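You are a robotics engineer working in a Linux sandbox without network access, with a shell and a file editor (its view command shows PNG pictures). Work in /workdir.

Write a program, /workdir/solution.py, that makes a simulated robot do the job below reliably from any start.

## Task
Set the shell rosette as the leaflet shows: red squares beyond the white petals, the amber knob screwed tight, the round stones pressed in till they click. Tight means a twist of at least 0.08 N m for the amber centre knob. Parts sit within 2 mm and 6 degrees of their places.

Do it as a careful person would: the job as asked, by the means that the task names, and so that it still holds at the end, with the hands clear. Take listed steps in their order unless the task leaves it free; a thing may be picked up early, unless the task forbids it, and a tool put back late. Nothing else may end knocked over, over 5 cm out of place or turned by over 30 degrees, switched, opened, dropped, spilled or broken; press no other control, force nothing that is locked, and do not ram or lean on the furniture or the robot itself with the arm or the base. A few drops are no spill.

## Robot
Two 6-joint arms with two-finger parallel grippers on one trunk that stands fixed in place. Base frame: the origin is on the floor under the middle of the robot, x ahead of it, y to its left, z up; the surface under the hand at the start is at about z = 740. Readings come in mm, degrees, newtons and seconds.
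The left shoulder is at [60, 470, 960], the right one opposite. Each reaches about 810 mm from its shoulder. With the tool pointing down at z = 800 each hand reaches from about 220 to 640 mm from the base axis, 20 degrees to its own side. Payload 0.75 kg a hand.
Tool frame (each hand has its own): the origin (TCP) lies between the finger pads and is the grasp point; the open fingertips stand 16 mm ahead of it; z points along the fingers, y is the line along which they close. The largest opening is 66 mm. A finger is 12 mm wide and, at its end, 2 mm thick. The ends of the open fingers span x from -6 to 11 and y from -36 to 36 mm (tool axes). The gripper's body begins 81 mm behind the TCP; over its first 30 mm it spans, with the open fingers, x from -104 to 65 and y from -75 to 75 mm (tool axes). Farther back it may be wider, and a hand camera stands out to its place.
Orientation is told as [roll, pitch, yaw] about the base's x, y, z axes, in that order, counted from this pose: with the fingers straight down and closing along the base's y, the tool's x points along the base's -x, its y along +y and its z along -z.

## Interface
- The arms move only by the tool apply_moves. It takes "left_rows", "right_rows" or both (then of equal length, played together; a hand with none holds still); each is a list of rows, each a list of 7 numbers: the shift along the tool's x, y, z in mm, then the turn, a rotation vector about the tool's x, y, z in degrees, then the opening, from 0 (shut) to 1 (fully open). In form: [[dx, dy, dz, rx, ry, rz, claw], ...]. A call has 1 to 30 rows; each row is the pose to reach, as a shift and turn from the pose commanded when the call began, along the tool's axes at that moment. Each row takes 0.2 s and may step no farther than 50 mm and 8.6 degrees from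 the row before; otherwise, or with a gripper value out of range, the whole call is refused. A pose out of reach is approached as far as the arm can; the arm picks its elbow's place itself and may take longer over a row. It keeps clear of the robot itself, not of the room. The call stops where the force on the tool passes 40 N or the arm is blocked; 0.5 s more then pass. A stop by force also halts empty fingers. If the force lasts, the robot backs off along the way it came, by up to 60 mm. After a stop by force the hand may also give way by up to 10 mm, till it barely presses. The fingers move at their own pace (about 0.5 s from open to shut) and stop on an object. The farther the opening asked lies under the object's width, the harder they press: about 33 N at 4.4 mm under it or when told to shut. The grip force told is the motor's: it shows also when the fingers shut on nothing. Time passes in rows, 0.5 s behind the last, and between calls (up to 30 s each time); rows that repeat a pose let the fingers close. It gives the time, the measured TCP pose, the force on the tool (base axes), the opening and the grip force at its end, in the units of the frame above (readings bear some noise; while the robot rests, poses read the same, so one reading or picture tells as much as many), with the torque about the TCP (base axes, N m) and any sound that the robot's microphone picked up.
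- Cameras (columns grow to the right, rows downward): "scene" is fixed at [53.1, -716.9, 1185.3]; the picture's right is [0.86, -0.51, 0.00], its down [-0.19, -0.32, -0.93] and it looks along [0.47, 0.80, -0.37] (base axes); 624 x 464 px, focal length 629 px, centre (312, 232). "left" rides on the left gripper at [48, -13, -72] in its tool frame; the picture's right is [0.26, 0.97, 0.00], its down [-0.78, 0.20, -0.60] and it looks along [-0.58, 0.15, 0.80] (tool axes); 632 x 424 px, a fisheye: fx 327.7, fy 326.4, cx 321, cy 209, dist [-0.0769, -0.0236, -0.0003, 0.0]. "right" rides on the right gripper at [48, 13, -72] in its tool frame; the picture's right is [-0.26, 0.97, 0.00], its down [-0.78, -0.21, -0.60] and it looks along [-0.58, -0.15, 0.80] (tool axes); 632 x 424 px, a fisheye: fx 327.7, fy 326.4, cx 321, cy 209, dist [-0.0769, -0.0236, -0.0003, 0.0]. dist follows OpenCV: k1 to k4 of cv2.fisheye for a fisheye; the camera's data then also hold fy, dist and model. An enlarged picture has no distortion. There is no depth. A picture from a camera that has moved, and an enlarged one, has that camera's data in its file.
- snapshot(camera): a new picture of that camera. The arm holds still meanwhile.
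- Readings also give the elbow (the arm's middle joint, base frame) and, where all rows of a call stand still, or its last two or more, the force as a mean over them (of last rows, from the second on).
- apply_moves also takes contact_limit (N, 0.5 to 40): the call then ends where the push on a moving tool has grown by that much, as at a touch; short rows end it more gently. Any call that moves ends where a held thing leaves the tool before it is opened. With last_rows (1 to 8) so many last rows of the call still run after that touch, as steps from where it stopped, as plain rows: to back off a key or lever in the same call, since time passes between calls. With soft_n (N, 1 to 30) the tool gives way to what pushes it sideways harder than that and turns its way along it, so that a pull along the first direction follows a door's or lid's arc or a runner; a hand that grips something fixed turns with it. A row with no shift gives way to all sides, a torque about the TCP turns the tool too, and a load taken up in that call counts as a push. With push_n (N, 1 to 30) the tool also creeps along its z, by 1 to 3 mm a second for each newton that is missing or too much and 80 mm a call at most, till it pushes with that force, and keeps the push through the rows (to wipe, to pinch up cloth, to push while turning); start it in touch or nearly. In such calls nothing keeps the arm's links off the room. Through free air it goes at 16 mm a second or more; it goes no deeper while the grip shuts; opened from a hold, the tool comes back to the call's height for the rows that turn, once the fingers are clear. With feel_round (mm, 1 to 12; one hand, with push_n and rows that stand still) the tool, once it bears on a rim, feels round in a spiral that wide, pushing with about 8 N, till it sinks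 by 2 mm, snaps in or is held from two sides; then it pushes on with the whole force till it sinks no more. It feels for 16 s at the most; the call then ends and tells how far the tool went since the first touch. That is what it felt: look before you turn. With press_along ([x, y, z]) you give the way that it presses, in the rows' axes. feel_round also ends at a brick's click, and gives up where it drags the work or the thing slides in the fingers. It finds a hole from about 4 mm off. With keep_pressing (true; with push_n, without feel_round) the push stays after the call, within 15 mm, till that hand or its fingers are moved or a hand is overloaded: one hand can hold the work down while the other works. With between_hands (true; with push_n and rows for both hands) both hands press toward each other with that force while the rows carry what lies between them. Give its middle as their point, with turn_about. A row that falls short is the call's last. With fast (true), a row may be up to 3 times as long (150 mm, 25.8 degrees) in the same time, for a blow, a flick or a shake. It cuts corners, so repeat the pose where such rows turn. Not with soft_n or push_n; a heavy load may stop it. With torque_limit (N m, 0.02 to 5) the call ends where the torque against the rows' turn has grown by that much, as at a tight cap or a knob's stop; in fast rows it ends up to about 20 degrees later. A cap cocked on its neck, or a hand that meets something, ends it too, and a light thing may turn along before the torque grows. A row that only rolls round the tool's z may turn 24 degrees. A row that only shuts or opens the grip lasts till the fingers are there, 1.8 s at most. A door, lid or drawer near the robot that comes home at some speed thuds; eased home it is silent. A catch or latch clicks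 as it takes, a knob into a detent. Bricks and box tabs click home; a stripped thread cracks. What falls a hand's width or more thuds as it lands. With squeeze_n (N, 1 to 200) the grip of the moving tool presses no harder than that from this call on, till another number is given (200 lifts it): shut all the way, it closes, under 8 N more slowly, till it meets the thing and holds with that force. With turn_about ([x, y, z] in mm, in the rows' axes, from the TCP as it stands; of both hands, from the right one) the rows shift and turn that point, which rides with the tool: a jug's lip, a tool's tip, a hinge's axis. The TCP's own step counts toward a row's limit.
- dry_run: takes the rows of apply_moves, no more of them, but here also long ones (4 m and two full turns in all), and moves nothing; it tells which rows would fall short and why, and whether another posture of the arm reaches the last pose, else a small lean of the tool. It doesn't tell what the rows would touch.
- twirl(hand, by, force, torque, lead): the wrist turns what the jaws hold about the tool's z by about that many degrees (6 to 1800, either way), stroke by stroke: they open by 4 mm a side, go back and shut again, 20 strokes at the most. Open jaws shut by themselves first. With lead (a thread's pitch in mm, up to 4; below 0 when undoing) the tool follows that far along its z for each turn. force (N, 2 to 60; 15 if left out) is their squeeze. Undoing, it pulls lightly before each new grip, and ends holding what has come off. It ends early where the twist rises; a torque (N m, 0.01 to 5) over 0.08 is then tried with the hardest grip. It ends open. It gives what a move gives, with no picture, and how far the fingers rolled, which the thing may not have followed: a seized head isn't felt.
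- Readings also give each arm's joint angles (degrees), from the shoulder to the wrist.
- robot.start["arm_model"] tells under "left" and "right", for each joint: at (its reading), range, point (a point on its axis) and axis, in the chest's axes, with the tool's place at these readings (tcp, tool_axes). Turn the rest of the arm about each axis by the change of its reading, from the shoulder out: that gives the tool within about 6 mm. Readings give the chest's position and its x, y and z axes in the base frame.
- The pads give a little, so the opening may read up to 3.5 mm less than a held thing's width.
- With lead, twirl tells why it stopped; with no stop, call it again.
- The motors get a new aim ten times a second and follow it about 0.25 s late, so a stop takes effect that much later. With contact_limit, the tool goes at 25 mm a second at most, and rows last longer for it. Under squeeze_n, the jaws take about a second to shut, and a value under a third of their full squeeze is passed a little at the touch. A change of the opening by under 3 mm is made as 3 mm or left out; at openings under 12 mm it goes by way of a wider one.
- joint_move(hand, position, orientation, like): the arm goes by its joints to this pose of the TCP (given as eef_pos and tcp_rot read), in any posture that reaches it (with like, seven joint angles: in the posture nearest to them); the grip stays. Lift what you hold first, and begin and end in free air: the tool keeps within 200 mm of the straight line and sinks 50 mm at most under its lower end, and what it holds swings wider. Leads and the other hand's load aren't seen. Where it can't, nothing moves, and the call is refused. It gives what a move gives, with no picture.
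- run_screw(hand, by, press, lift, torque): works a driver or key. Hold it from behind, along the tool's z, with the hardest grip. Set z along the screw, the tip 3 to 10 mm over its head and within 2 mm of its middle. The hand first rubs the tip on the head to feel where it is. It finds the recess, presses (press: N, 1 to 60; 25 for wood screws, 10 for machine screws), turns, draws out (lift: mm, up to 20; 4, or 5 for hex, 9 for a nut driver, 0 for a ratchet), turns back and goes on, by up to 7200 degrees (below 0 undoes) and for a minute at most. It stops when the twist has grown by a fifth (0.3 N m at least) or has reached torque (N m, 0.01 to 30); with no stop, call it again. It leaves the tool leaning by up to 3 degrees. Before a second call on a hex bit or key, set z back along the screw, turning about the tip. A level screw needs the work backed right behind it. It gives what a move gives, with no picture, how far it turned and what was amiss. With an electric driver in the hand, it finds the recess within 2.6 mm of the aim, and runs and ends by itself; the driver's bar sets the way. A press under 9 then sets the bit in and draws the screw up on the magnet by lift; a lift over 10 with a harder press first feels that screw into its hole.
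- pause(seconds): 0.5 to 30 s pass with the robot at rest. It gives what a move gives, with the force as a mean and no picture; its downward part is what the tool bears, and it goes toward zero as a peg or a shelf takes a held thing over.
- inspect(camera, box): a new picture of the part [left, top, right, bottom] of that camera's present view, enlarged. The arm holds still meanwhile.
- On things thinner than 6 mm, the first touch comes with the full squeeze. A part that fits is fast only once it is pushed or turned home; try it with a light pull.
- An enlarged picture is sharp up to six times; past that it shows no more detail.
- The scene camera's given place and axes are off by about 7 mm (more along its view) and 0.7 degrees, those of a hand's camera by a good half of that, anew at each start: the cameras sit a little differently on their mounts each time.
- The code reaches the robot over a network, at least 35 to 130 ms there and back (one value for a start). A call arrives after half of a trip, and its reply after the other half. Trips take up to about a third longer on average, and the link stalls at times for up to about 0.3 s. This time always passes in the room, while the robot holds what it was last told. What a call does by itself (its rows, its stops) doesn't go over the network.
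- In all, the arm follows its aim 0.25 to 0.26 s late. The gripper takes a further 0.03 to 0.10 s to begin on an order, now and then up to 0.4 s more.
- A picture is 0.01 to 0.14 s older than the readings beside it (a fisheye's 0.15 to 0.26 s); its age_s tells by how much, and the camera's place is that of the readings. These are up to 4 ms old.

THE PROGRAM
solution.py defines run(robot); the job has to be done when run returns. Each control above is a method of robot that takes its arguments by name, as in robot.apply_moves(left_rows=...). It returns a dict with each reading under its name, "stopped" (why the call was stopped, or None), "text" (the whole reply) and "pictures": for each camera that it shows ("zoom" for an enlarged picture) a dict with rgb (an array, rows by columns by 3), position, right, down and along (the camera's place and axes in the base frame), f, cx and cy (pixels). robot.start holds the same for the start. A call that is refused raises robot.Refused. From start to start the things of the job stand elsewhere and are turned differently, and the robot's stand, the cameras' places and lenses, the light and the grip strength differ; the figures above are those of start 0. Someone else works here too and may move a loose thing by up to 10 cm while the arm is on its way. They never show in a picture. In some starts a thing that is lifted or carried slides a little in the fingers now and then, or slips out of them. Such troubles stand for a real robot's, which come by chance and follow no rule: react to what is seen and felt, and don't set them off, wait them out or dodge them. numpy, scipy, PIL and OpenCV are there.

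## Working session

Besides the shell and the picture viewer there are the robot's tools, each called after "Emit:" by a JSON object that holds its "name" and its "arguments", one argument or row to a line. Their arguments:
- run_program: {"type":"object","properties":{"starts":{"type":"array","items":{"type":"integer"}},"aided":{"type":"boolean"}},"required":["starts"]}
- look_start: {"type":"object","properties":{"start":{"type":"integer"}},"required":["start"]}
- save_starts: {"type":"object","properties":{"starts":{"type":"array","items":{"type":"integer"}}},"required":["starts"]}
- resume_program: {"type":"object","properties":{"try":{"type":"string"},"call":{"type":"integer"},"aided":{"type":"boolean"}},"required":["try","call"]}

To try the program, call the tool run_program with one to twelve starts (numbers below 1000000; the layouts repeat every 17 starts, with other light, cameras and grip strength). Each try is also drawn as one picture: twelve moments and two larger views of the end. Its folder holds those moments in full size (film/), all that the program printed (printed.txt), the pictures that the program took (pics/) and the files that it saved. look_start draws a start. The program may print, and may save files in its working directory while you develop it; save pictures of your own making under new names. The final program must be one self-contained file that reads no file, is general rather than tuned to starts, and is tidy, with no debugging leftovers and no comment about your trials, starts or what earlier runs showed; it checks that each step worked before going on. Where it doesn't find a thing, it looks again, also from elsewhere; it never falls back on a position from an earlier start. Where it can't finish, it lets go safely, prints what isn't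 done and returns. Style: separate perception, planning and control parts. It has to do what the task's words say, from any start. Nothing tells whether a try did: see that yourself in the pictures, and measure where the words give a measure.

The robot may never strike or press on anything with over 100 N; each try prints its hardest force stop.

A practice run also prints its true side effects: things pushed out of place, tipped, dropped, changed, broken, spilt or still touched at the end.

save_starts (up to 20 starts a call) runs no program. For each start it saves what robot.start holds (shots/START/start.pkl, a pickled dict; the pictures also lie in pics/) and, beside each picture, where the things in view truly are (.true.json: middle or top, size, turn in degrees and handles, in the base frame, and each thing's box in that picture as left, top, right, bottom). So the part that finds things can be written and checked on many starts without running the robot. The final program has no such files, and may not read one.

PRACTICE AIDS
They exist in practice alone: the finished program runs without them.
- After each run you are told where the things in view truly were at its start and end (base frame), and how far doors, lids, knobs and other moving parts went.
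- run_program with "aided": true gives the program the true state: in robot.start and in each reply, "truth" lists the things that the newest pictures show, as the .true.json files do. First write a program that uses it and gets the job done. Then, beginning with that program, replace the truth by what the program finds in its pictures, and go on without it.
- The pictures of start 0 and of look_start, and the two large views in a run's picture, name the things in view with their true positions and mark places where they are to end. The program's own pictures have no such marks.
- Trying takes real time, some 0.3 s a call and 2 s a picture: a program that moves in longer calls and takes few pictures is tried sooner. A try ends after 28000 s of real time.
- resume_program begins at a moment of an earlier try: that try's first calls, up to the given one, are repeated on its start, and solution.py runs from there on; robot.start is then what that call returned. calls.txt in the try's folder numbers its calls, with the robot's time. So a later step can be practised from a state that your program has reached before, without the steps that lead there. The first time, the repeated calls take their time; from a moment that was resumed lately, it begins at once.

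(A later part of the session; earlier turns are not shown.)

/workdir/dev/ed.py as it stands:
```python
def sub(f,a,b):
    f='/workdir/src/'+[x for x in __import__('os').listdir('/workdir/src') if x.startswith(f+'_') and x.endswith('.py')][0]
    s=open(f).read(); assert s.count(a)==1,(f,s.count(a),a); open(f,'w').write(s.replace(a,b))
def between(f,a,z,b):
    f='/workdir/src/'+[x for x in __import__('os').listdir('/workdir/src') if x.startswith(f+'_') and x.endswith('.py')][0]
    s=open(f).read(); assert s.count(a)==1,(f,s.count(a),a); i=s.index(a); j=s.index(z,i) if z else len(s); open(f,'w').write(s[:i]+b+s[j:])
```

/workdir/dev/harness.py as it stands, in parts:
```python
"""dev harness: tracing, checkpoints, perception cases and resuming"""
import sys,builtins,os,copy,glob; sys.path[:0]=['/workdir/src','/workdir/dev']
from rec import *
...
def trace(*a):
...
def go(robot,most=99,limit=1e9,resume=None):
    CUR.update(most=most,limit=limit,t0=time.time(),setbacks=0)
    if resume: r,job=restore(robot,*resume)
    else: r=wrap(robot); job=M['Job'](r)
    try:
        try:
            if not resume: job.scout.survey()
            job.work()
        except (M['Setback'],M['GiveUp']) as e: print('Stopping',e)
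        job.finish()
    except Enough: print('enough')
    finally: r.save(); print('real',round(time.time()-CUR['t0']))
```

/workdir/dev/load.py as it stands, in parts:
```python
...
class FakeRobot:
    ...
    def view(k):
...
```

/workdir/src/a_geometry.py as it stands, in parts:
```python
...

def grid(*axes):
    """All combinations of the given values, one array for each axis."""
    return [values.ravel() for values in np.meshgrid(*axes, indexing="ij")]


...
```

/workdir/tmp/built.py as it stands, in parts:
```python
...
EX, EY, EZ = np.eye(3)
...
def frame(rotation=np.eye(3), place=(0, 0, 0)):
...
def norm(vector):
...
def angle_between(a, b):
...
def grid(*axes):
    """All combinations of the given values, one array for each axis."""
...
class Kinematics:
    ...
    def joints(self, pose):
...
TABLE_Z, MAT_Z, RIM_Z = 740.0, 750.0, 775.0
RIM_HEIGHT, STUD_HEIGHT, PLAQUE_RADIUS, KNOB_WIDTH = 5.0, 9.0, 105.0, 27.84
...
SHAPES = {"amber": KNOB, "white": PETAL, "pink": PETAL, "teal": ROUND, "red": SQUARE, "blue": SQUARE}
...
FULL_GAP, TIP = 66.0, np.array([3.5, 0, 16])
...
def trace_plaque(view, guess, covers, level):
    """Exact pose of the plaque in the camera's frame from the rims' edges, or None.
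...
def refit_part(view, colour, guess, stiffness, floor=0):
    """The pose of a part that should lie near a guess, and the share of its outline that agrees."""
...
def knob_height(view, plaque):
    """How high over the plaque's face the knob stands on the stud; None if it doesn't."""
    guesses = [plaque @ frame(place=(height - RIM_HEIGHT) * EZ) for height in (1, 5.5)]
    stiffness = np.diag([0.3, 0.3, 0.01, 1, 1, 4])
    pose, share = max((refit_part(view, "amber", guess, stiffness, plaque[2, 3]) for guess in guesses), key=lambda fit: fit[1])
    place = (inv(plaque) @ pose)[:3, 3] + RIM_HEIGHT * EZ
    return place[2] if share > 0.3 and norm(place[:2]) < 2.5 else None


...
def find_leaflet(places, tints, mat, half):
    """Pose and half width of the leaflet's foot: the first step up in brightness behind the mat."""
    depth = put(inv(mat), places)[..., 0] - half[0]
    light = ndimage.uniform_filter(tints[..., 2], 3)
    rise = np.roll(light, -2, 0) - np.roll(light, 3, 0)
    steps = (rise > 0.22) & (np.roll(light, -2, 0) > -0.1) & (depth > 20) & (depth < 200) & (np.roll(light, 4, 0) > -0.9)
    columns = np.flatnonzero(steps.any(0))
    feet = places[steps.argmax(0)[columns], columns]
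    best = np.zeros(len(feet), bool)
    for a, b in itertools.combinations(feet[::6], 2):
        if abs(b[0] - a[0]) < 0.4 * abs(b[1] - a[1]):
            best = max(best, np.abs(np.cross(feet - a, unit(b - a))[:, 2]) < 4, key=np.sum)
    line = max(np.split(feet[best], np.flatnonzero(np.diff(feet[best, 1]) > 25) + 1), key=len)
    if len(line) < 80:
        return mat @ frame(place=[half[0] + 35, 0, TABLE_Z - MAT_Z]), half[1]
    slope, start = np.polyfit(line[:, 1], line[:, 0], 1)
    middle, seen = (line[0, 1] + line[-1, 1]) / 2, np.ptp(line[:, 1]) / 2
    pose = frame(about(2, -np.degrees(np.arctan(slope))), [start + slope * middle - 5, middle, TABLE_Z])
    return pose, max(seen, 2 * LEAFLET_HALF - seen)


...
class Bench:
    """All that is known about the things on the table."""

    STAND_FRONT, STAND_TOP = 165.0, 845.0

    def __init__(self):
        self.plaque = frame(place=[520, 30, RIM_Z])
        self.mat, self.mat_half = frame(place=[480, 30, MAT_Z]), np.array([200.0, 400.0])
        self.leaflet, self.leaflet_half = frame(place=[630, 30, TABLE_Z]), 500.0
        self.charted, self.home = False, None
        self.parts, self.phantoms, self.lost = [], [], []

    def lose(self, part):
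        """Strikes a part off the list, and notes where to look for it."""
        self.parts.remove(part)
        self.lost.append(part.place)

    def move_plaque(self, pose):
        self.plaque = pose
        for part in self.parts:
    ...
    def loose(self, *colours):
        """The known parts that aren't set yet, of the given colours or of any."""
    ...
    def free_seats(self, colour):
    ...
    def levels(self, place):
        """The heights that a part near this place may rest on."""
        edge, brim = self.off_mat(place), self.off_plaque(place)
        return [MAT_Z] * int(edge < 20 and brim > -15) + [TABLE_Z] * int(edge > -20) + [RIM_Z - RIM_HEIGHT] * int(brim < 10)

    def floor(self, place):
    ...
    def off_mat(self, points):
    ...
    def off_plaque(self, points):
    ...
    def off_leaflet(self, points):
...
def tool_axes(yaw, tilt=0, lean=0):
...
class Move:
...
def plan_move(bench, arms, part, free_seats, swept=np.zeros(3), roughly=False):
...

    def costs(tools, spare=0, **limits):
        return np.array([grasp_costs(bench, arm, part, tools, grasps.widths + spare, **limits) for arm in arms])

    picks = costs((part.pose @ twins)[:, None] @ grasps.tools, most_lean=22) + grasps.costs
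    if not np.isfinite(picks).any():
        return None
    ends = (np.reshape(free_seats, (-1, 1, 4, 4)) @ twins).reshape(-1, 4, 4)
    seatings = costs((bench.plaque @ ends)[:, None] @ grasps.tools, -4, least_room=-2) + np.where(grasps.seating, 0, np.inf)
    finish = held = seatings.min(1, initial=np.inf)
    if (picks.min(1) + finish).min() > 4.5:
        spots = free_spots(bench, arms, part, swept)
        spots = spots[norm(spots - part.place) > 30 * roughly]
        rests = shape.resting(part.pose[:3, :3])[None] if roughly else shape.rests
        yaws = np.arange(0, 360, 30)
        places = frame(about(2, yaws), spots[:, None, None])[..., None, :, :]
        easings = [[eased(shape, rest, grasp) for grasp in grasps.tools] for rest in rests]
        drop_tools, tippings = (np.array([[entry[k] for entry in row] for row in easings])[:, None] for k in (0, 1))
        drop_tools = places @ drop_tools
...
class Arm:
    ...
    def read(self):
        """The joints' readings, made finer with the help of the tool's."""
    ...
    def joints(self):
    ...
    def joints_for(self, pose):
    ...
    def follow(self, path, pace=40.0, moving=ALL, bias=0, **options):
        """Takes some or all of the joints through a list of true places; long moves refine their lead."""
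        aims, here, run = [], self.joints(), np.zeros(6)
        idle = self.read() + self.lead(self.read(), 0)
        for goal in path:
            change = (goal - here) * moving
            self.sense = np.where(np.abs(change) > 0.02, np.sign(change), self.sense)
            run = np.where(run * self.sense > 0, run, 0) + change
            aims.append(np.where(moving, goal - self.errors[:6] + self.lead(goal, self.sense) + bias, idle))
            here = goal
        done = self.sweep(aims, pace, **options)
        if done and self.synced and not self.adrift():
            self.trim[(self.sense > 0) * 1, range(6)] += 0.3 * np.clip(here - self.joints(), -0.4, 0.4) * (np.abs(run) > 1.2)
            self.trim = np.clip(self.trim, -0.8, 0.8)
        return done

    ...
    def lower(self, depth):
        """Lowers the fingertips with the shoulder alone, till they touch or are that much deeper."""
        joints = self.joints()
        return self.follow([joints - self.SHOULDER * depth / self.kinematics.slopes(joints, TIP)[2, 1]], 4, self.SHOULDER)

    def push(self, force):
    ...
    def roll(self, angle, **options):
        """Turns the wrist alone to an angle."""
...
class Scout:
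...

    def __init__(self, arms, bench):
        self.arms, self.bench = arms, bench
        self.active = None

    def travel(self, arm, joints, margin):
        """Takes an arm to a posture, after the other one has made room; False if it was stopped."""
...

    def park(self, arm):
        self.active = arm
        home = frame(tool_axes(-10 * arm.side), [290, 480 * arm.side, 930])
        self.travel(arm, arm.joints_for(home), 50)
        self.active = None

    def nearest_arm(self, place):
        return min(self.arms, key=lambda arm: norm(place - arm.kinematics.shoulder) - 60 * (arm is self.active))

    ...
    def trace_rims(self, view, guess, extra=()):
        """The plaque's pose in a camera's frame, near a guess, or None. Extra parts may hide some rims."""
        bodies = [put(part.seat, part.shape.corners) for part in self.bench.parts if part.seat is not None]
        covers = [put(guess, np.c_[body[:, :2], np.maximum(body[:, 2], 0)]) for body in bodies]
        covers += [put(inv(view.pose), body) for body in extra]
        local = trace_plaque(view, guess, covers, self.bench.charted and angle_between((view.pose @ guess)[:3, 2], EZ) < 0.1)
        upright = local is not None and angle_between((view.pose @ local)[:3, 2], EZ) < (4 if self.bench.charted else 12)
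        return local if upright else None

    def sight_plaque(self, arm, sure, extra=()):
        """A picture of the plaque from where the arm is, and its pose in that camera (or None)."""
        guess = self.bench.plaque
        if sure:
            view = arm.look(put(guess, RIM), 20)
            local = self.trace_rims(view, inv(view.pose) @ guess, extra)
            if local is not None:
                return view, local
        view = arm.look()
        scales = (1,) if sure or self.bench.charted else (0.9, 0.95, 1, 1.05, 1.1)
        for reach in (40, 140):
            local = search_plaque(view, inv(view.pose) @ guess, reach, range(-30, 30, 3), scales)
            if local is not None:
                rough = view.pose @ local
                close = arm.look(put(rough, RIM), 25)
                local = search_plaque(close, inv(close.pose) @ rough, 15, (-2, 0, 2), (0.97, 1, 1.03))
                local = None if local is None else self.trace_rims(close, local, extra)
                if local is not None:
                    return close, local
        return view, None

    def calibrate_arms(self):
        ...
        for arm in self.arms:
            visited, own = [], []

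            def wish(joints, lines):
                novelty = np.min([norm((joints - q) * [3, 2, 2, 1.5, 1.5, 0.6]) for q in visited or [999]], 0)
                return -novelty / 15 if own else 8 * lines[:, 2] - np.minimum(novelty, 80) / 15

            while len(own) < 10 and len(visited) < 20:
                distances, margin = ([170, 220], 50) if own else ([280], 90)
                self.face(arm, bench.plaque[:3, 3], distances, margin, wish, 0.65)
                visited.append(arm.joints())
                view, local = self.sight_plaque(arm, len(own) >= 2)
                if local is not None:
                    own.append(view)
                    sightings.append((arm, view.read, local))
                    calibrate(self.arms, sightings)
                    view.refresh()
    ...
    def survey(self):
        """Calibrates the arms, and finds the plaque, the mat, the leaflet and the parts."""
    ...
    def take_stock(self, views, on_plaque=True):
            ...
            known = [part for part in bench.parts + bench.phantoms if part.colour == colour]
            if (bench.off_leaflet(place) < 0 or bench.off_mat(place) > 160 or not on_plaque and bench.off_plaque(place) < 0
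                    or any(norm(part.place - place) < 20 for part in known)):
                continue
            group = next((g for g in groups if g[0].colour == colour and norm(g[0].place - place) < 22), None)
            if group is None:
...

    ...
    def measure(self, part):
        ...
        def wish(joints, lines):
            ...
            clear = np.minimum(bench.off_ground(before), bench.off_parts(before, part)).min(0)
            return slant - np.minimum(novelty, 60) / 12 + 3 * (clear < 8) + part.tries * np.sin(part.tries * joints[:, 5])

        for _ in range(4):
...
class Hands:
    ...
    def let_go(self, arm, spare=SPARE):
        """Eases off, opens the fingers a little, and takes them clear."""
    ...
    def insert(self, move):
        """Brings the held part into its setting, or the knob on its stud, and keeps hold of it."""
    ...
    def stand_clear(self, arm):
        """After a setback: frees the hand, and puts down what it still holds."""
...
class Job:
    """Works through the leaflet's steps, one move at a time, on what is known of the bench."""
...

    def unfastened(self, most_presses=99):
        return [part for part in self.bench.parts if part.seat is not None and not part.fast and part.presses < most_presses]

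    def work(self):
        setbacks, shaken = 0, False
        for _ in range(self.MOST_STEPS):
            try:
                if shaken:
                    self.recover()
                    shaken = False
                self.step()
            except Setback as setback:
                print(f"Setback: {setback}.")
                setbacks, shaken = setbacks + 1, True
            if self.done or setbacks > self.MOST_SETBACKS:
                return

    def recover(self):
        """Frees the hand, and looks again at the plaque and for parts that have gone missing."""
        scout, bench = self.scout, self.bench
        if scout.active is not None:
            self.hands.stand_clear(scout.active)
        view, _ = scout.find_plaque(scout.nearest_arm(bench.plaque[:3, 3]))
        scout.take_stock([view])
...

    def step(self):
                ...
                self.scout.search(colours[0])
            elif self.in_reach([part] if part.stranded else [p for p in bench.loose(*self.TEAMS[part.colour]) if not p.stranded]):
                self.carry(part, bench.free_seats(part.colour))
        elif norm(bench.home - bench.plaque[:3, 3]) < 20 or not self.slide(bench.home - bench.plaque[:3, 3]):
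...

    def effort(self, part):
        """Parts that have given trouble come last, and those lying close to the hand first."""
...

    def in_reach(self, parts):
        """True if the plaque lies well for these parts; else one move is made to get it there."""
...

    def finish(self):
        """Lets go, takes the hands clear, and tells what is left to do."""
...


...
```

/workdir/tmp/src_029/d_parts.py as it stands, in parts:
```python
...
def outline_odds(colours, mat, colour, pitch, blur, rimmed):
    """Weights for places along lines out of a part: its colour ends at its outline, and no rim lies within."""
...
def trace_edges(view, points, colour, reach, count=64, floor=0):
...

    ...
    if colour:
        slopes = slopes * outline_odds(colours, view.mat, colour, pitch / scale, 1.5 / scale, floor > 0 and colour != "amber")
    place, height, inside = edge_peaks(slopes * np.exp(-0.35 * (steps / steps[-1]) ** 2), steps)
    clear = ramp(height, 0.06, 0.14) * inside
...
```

```bash
cd /workdir; cat > /tmp/e.py <<'EOF'
import sys; sys.path.insert(0,'/workdir/dev')
from ed import *
between('e','''    STAND_FRONT, STAND_TOP''','''        self.charted, self.home''','''    STAND_FRONT, STAND_TOP = 165.0, 845.0
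    FIRST_LOOKS = frame(place=np.transpose(grid([520, 400], [0, 150, -150], [RIM_Z])))

    def __init__(self):
        """Till the bench is charted, the mat counts as endless, and all beyond the hands' reach as taken up."""
        self.plaque = self.FIRST_LOOKS[0]
        self.mat, self.mat_half = frame(place=MAT_Z * EZ), np.full(2, 1e3)
        self.leaflet, self.leaflet_half = frame(place=[630, 0, TABLE_Z]), 1e3
''')
sub('g','''                distances, margin = ([170, 220], 50) if own else ([280], 90)
''','''                if not sightings:
                    bench.plaque = bench.FIRST_LOOKS[len(visited) % len(bench.FIRST_LOOKS)]
                distances, margin = ([170, 220], 50) if own else ([280], 90)
''')
between('g','''    def park(self, arm):''','''    def nearest_arm''','''    def park(self, arm, place=ASIDE):
        self.active = arm
        home = frame(tool_axes(-10 * arm.side), np.multiply(place, [1, arm.side, 1]))
        self.travel(arm, arm.joints_for(home), 50)
        self.active = None

''')
sub('g','''    def __init__(self, arms, bench):
        self.arms, self.bench = arms, bench
''','''    ASIDE, ALOFT = (290, 480, 930), (340, 250, 1020)

    def __init__(self, arms, bench):
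        self.arms, self.bench = arms, bench
''')
# long lines
sub('d','''        slopes = slopes * outline_odds(colours, view.mat, colour, pitch / scale, 1.5 / scale, floor > 0 and colour != "amber")
''','''        rimmed = floor > 0 and colour != "amber"
        slopes = slopes * outline_odds(colours, view.mat, colour, pitch / scale, 1.5 / scale, rimmed)
''')
sub('d','''    pose, share = max((refit_part(view, "amber", guess, stiffness, plaque[2, 3]) for guess in guesses), key=lambda fit: fit[1])
''','''    fits = [refit_part(view, "amber", guess, stiffness, plaque[2, 3]) for guess in guesses]
    pose, share = max(fits, key=lambda fit: fit[1])
''')
sub('d','''    steps = (rise > 0.22) & (np.roll(light, -2, 0) > -0.1) & (depth > 20) & (depth < 200) & (np.roll(light, 4, 0) > -0.9)
''','''    steps = (rise > 0.22) & (np.roll(light, -2, 0) > -0.1) & (np.roll(light, 4, 0) > -0.9)
    steps &= (depth > 20) & (depth < 200)
''')
sub('e','''        return [MAT_Z] * int(edge < 20 and brim > -15) + [TABLE_Z] * int(edge > -20) + [RIM_Z - RIM_HEIGHT] * int(brim < 10)
''','''        levels = {MAT_Z: edge < 20 and brim > -15, TABLE_Z: edge > -20, RIM_Z - RIM_HEIGHT: brim < 10}
        return [level for level, possible in levels.items() if possible]
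''')
sub('e','''    seatings = costs((bench.plaque @ ends)[:, None] @ grasps.tools, -4, least_room=-2) + np.where(grasps.seating, 0, np.inf)
''','''    seatings = costs((bench.plaque @ ends)[:, None] @ grasps.tools, -4, least_room=-2)
    seatings[..., ~grasps.seating] = np.inf
''')
sub('f','''            self.trim[(self.sense > 0) * 1, range(6)] += 0.3 * np.clip(here - self.joints(), -0.4, 0.4) * (np.abs(run) > 1.2)
''','''            short = np.clip(here - self.joints(), -0.4, 0.4) * (np.abs(run) > 1.2)
            self.trim[(self.sense > 0) * 1, range(6)] += 0.3 * short
''')
sub('f','''        return self.follow([joints - self.SHOULDER * depth / self.kinematics.slopes(joints, TIP)[2, 1]], 4, self.SHOULDER)
''','''        turn = depth / self.kinematics.slopes(joints, TIP)[2, 1]
        return self.follow([joints - self.SHOULDER * turn], 4, self.SHOULDER)
''')
between('g','''        local = trace_plaque(view, guess, covers, self.bench.charted''','''    def sight_plaque''','''        level = self.bench.charted and angle_between((view.pose @ guess)[:3, 2], EZ) < 0.1
        local, most_lean = trace_plaque(view, guess, covers, level), 4 if self.bench.charted else 12
        return local if local is not None and angle_between((view.pose @ local)[:3, 2], EZ) < most_lean else None

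''')
between('g','''            if (bench.off_leaflet(place) < 0 or bench''','''                continue
            group''','''            if (bench.off_leaflet(place) < 0 or bench.off_mat(place) > 160
                    or not on_plaque and bench.off_plaque(place) < 0
                    or any(norm(part.place - place) < 20 for part in known)):
''')
sub('g','''            return slant - np.minimum(novelty, 60) / 12 + 3 * (clear < 8) + part.tries * np.sin(part.tries * joints[:, 5])
''','''            variety = part.tries * np.sin(part.tries * joints[:, 5])
            return slant - np.minimum(novelty, 60) / 12 + 3 * (clear < 8) + variety
''')
between('i','''    def unfastened''','''    def recover''','''    def unfastened(self, most_presses=99):
        return [part for part in self.bench.parts
                if part.seat is not None and not part.fast and part.presses < most_presses]

    def work(self):
        """Goes on step by step. A picture that can't be made out counts as a setback like any other."""
        setbacks, shaken = 0, False
        for _ in range(self.MOST_STEPS):
            try:
                if not self.bench.charted:
                    self.scout.survey()
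                elif shaken:
                    self.recover()
                shaken = False
                self.step()
            except (Setback, ValueError, IndexError, cv2.error) as setback:
                print(f"Setback: {setback}.")
                trace("SETBACK", setback, *[] if isinstance(setback, Setback) else [__import__("traceback").format_exc()])
                setbacks, shaken = setbacks + (1 if self.bench.charted else 10), True
            if self.done or setbacks > self.MOST_SETBACKS:
                return

''')
sub('i','''            elif self.in_reach([part] if part.stranded else [p for p in bench.loose(*self.TEAMS[part.colour]) if not p.stranded]):
''','''            elif self.in_reach(self.team(part)):
''')
sub('i','''    def effort(self, part):''','''    def team(self, part):
        """The parts that are best set from the same place of the plaque as this one."""
        mates = self.bench.loose(*self.TEAMS[part.colour])
        return [part] if part.stranded else [mate for mate in mates if not mate.stranded]

    def effort(self, part):''')
between('i','''    def finish(self):''',None,'''    def withdraw(self):
        """Lets go, and takes the hands clear."""
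        for arm in sorted(self.arms, key=lambda arm: arm is not self.scout.active):
            try:
                self.hands.stand_clear(arm)
            except (Setback, GiveUp):
                self.hands.let_go(arm)
            self.scout.park(arm, self.scout.ALOFT)

    def report(self):
        counts = {colour: len(self.bench.free_seats(colour)) for colour in SHAPES}
        missing = [f"{count} {colour} to set" for colour, count in counts.items() if count]
        missing += [f"{part} to fasten" for part in self.unfastened()]
        missing += ["the last check"] * (not self.done)
        return f"Not done: {', '.join(missing)}." if missing else "The rosette is set."


def run(robot):
    job = Job(robot)
    for stage in (job.work, job.withdraw):
        try:
            stage()
        except (Setback, GiveUp) as reason:
            print(f"Stopping: {reason}.")
    print(job.report())
''')
EOF
python3 /tmp/e.py; python3 - <<'EOF'
s=open('/workdir/dev/harness.py').read()
a=s.index("    try:\n        try:\n            if not resume"); b=s.index("    except Enough")
s=s[:a]+"""    try:
        for stage in (job.work,job.withdraw):
            try: stage()
            except (M['Setback'],M['GiveUp']) as e: print('Stopping',e)
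        print(job.report())
"""+s[b:]
open('/workdir/dev/harness.py','w').write(s)
EOF
python3 dev/build.py tmp/built.py; awk 'length>120 {print FILENAME":"FNR": "$0}' tmp/built.py; python3 - <<'EOF'
import ast,re,collections
s=open('/workdir/tmp/built.py').read(); t=ast.parse(s)
names=collections.Counter(re.findall(r'[A-Za-z_]\w*',s))
for n in ast.walk(t):
    if isinstance(n,(ast.FunctionDef,ast.ClassDef)) and names[n.name]<2: print('unused def',n.name)
    if isinstance(n,ast.Name) and isinstance(n.ctx,ast.Store) and names[n.id]<2: print('unused name',n.id,n.lineno)
    if isinstance(n,ast.Attribute) and isinstance(n.ctx,ast.Store) and names[n.attr]<2: print('unused attr',n.attr,n.lineno)
    if isinstance(n,ast.FunctionDef):
        st={x.id for x in ast.walk(n) if isinstance(x,ast.Name) and isinstance(x.ctx,ast.Store)}|{a.arg for a in n.args.args}
        ld={x.id for x in ast.walk(n) if isinstance(x,ast.Name) and isinstance(x.ctx,ast.Load)}
        if st-ld-{'_'}: print('unused local',n.name,st-ld-{'_'})
exec(compile(s,'b','exec'),{})
EOF
```

```text
2214 lines
unused def wrapped
unused def __str__
unused local close_on {'self'}
unused local look_at_load {'self'}
unused local twist {'self'}
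```

```bash
cd /workdir; cat > /tmp/e.py <<'EOF'
import sys; sys.path.insert(0,'/workdir/dev')
from ed import *
between('a','def wrapped','def grid','')
sub('i','''        except (Setback, GiveUp) as reason:
            print(f"Stopping''','''        except Exception as reason:
            print(f"Stopping''')
EOF
python3 /tmp/e.py; grep -n "wrapped" dev/*.py src/*.py | head; python3 dev/build.py; cp -r src tmp/src_035; tail -60 solution.py
```

```text
dev/s2.py:23:            out=unit((S[i]-p[:3,3])*[1,1,0]); dy=wrapped(t['yaw']-P[0]['yaw']-a0-60*i+45*(col in('red','blue')),90 if col in('red','blue') else 360)
2210 lines
                raise Setback(f"there is no way to grip {part}")
            return self.carry(min(neighbours, key=lambda other: norm(other.place - part.place)), [])
        self.hands.pick(move)
        if move.seat is None:
            self.hands.put_down(move)
        elif part.shape is KNOB:
            self.hands.start_knob(move)
        else:
            self.hands.set_stone(move)

    def fasten(self, part):
        """Screws the knob tight, or presses a stone home."""
        if part.shape is KNOB:
            if self.in_reach([]):
                centre = self.bench.plaque[:3, 3]
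                self.hands.screw(min(self.arms, key=lambda arm: norm(centre - arm.kinematics.shoulder)), part)
            return
        move = plan_touch(self.bench, self.arms, part, put(part.pose, part.shape.height * EZ))
        if move is not None:
            self.hands.press(move)
        elif self.in_reach([]):
            part.presses += 1
            raise Setback(f"{part} can't be reached to press it")

    def look_over(self):
        """The last look at the whole rosette; whatever seems amiss is checked from close by."""
        scout = self.scout
        view, plaque = scout.find_plaque(scout.nearest_arm(self.bench.plaque[:3, 3]))
        for part in self.bench.parts:
            if part.shape is not KNOB and not sits_well(view, part.colour, plaque @ part.seat):
                arm = scout.nearest_arm(part.place)
                scout.face(arm, part.place, [135, 170], 14)
                self.hands.check_stone(part, arm.look(put(part.pose, CUBE * [42, 42, 8]), 4))
        self.done = True

    def withdraw(self):
        """Lets go, and takes the hands clear."""
        for arm in sorted(self.arms, key=lambda arm: arm is not self.scout.active):
            try:
                self.hands.stand_clear(arm)
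            except (Setback, GiveUp):
                self.hands.let_go(arm)
            self.scout.park(arm, self.scout.ALOFT)

    def report(self):
        counts = {colour: len(self.bench.free_seats(colour)) for colour in SHAPES}
        missing = [f"{count} {colour} to set" for colour, count in counts.items() if count]
        missing += [f"{part} to fasten" for part in self.unfastened()]
        missing += ["the last check"] * (not self.done)
        return f"Not done: {', '.join(missing)}." if missing else "The rosette is set."


def run(robot):
    job = Job(robot)
    for stage in (job.work, job.withdraw):
        try:
            stage()
        except Exception as reason:
            print(f"Stopping: {reason}.")
    print(job.report())
```

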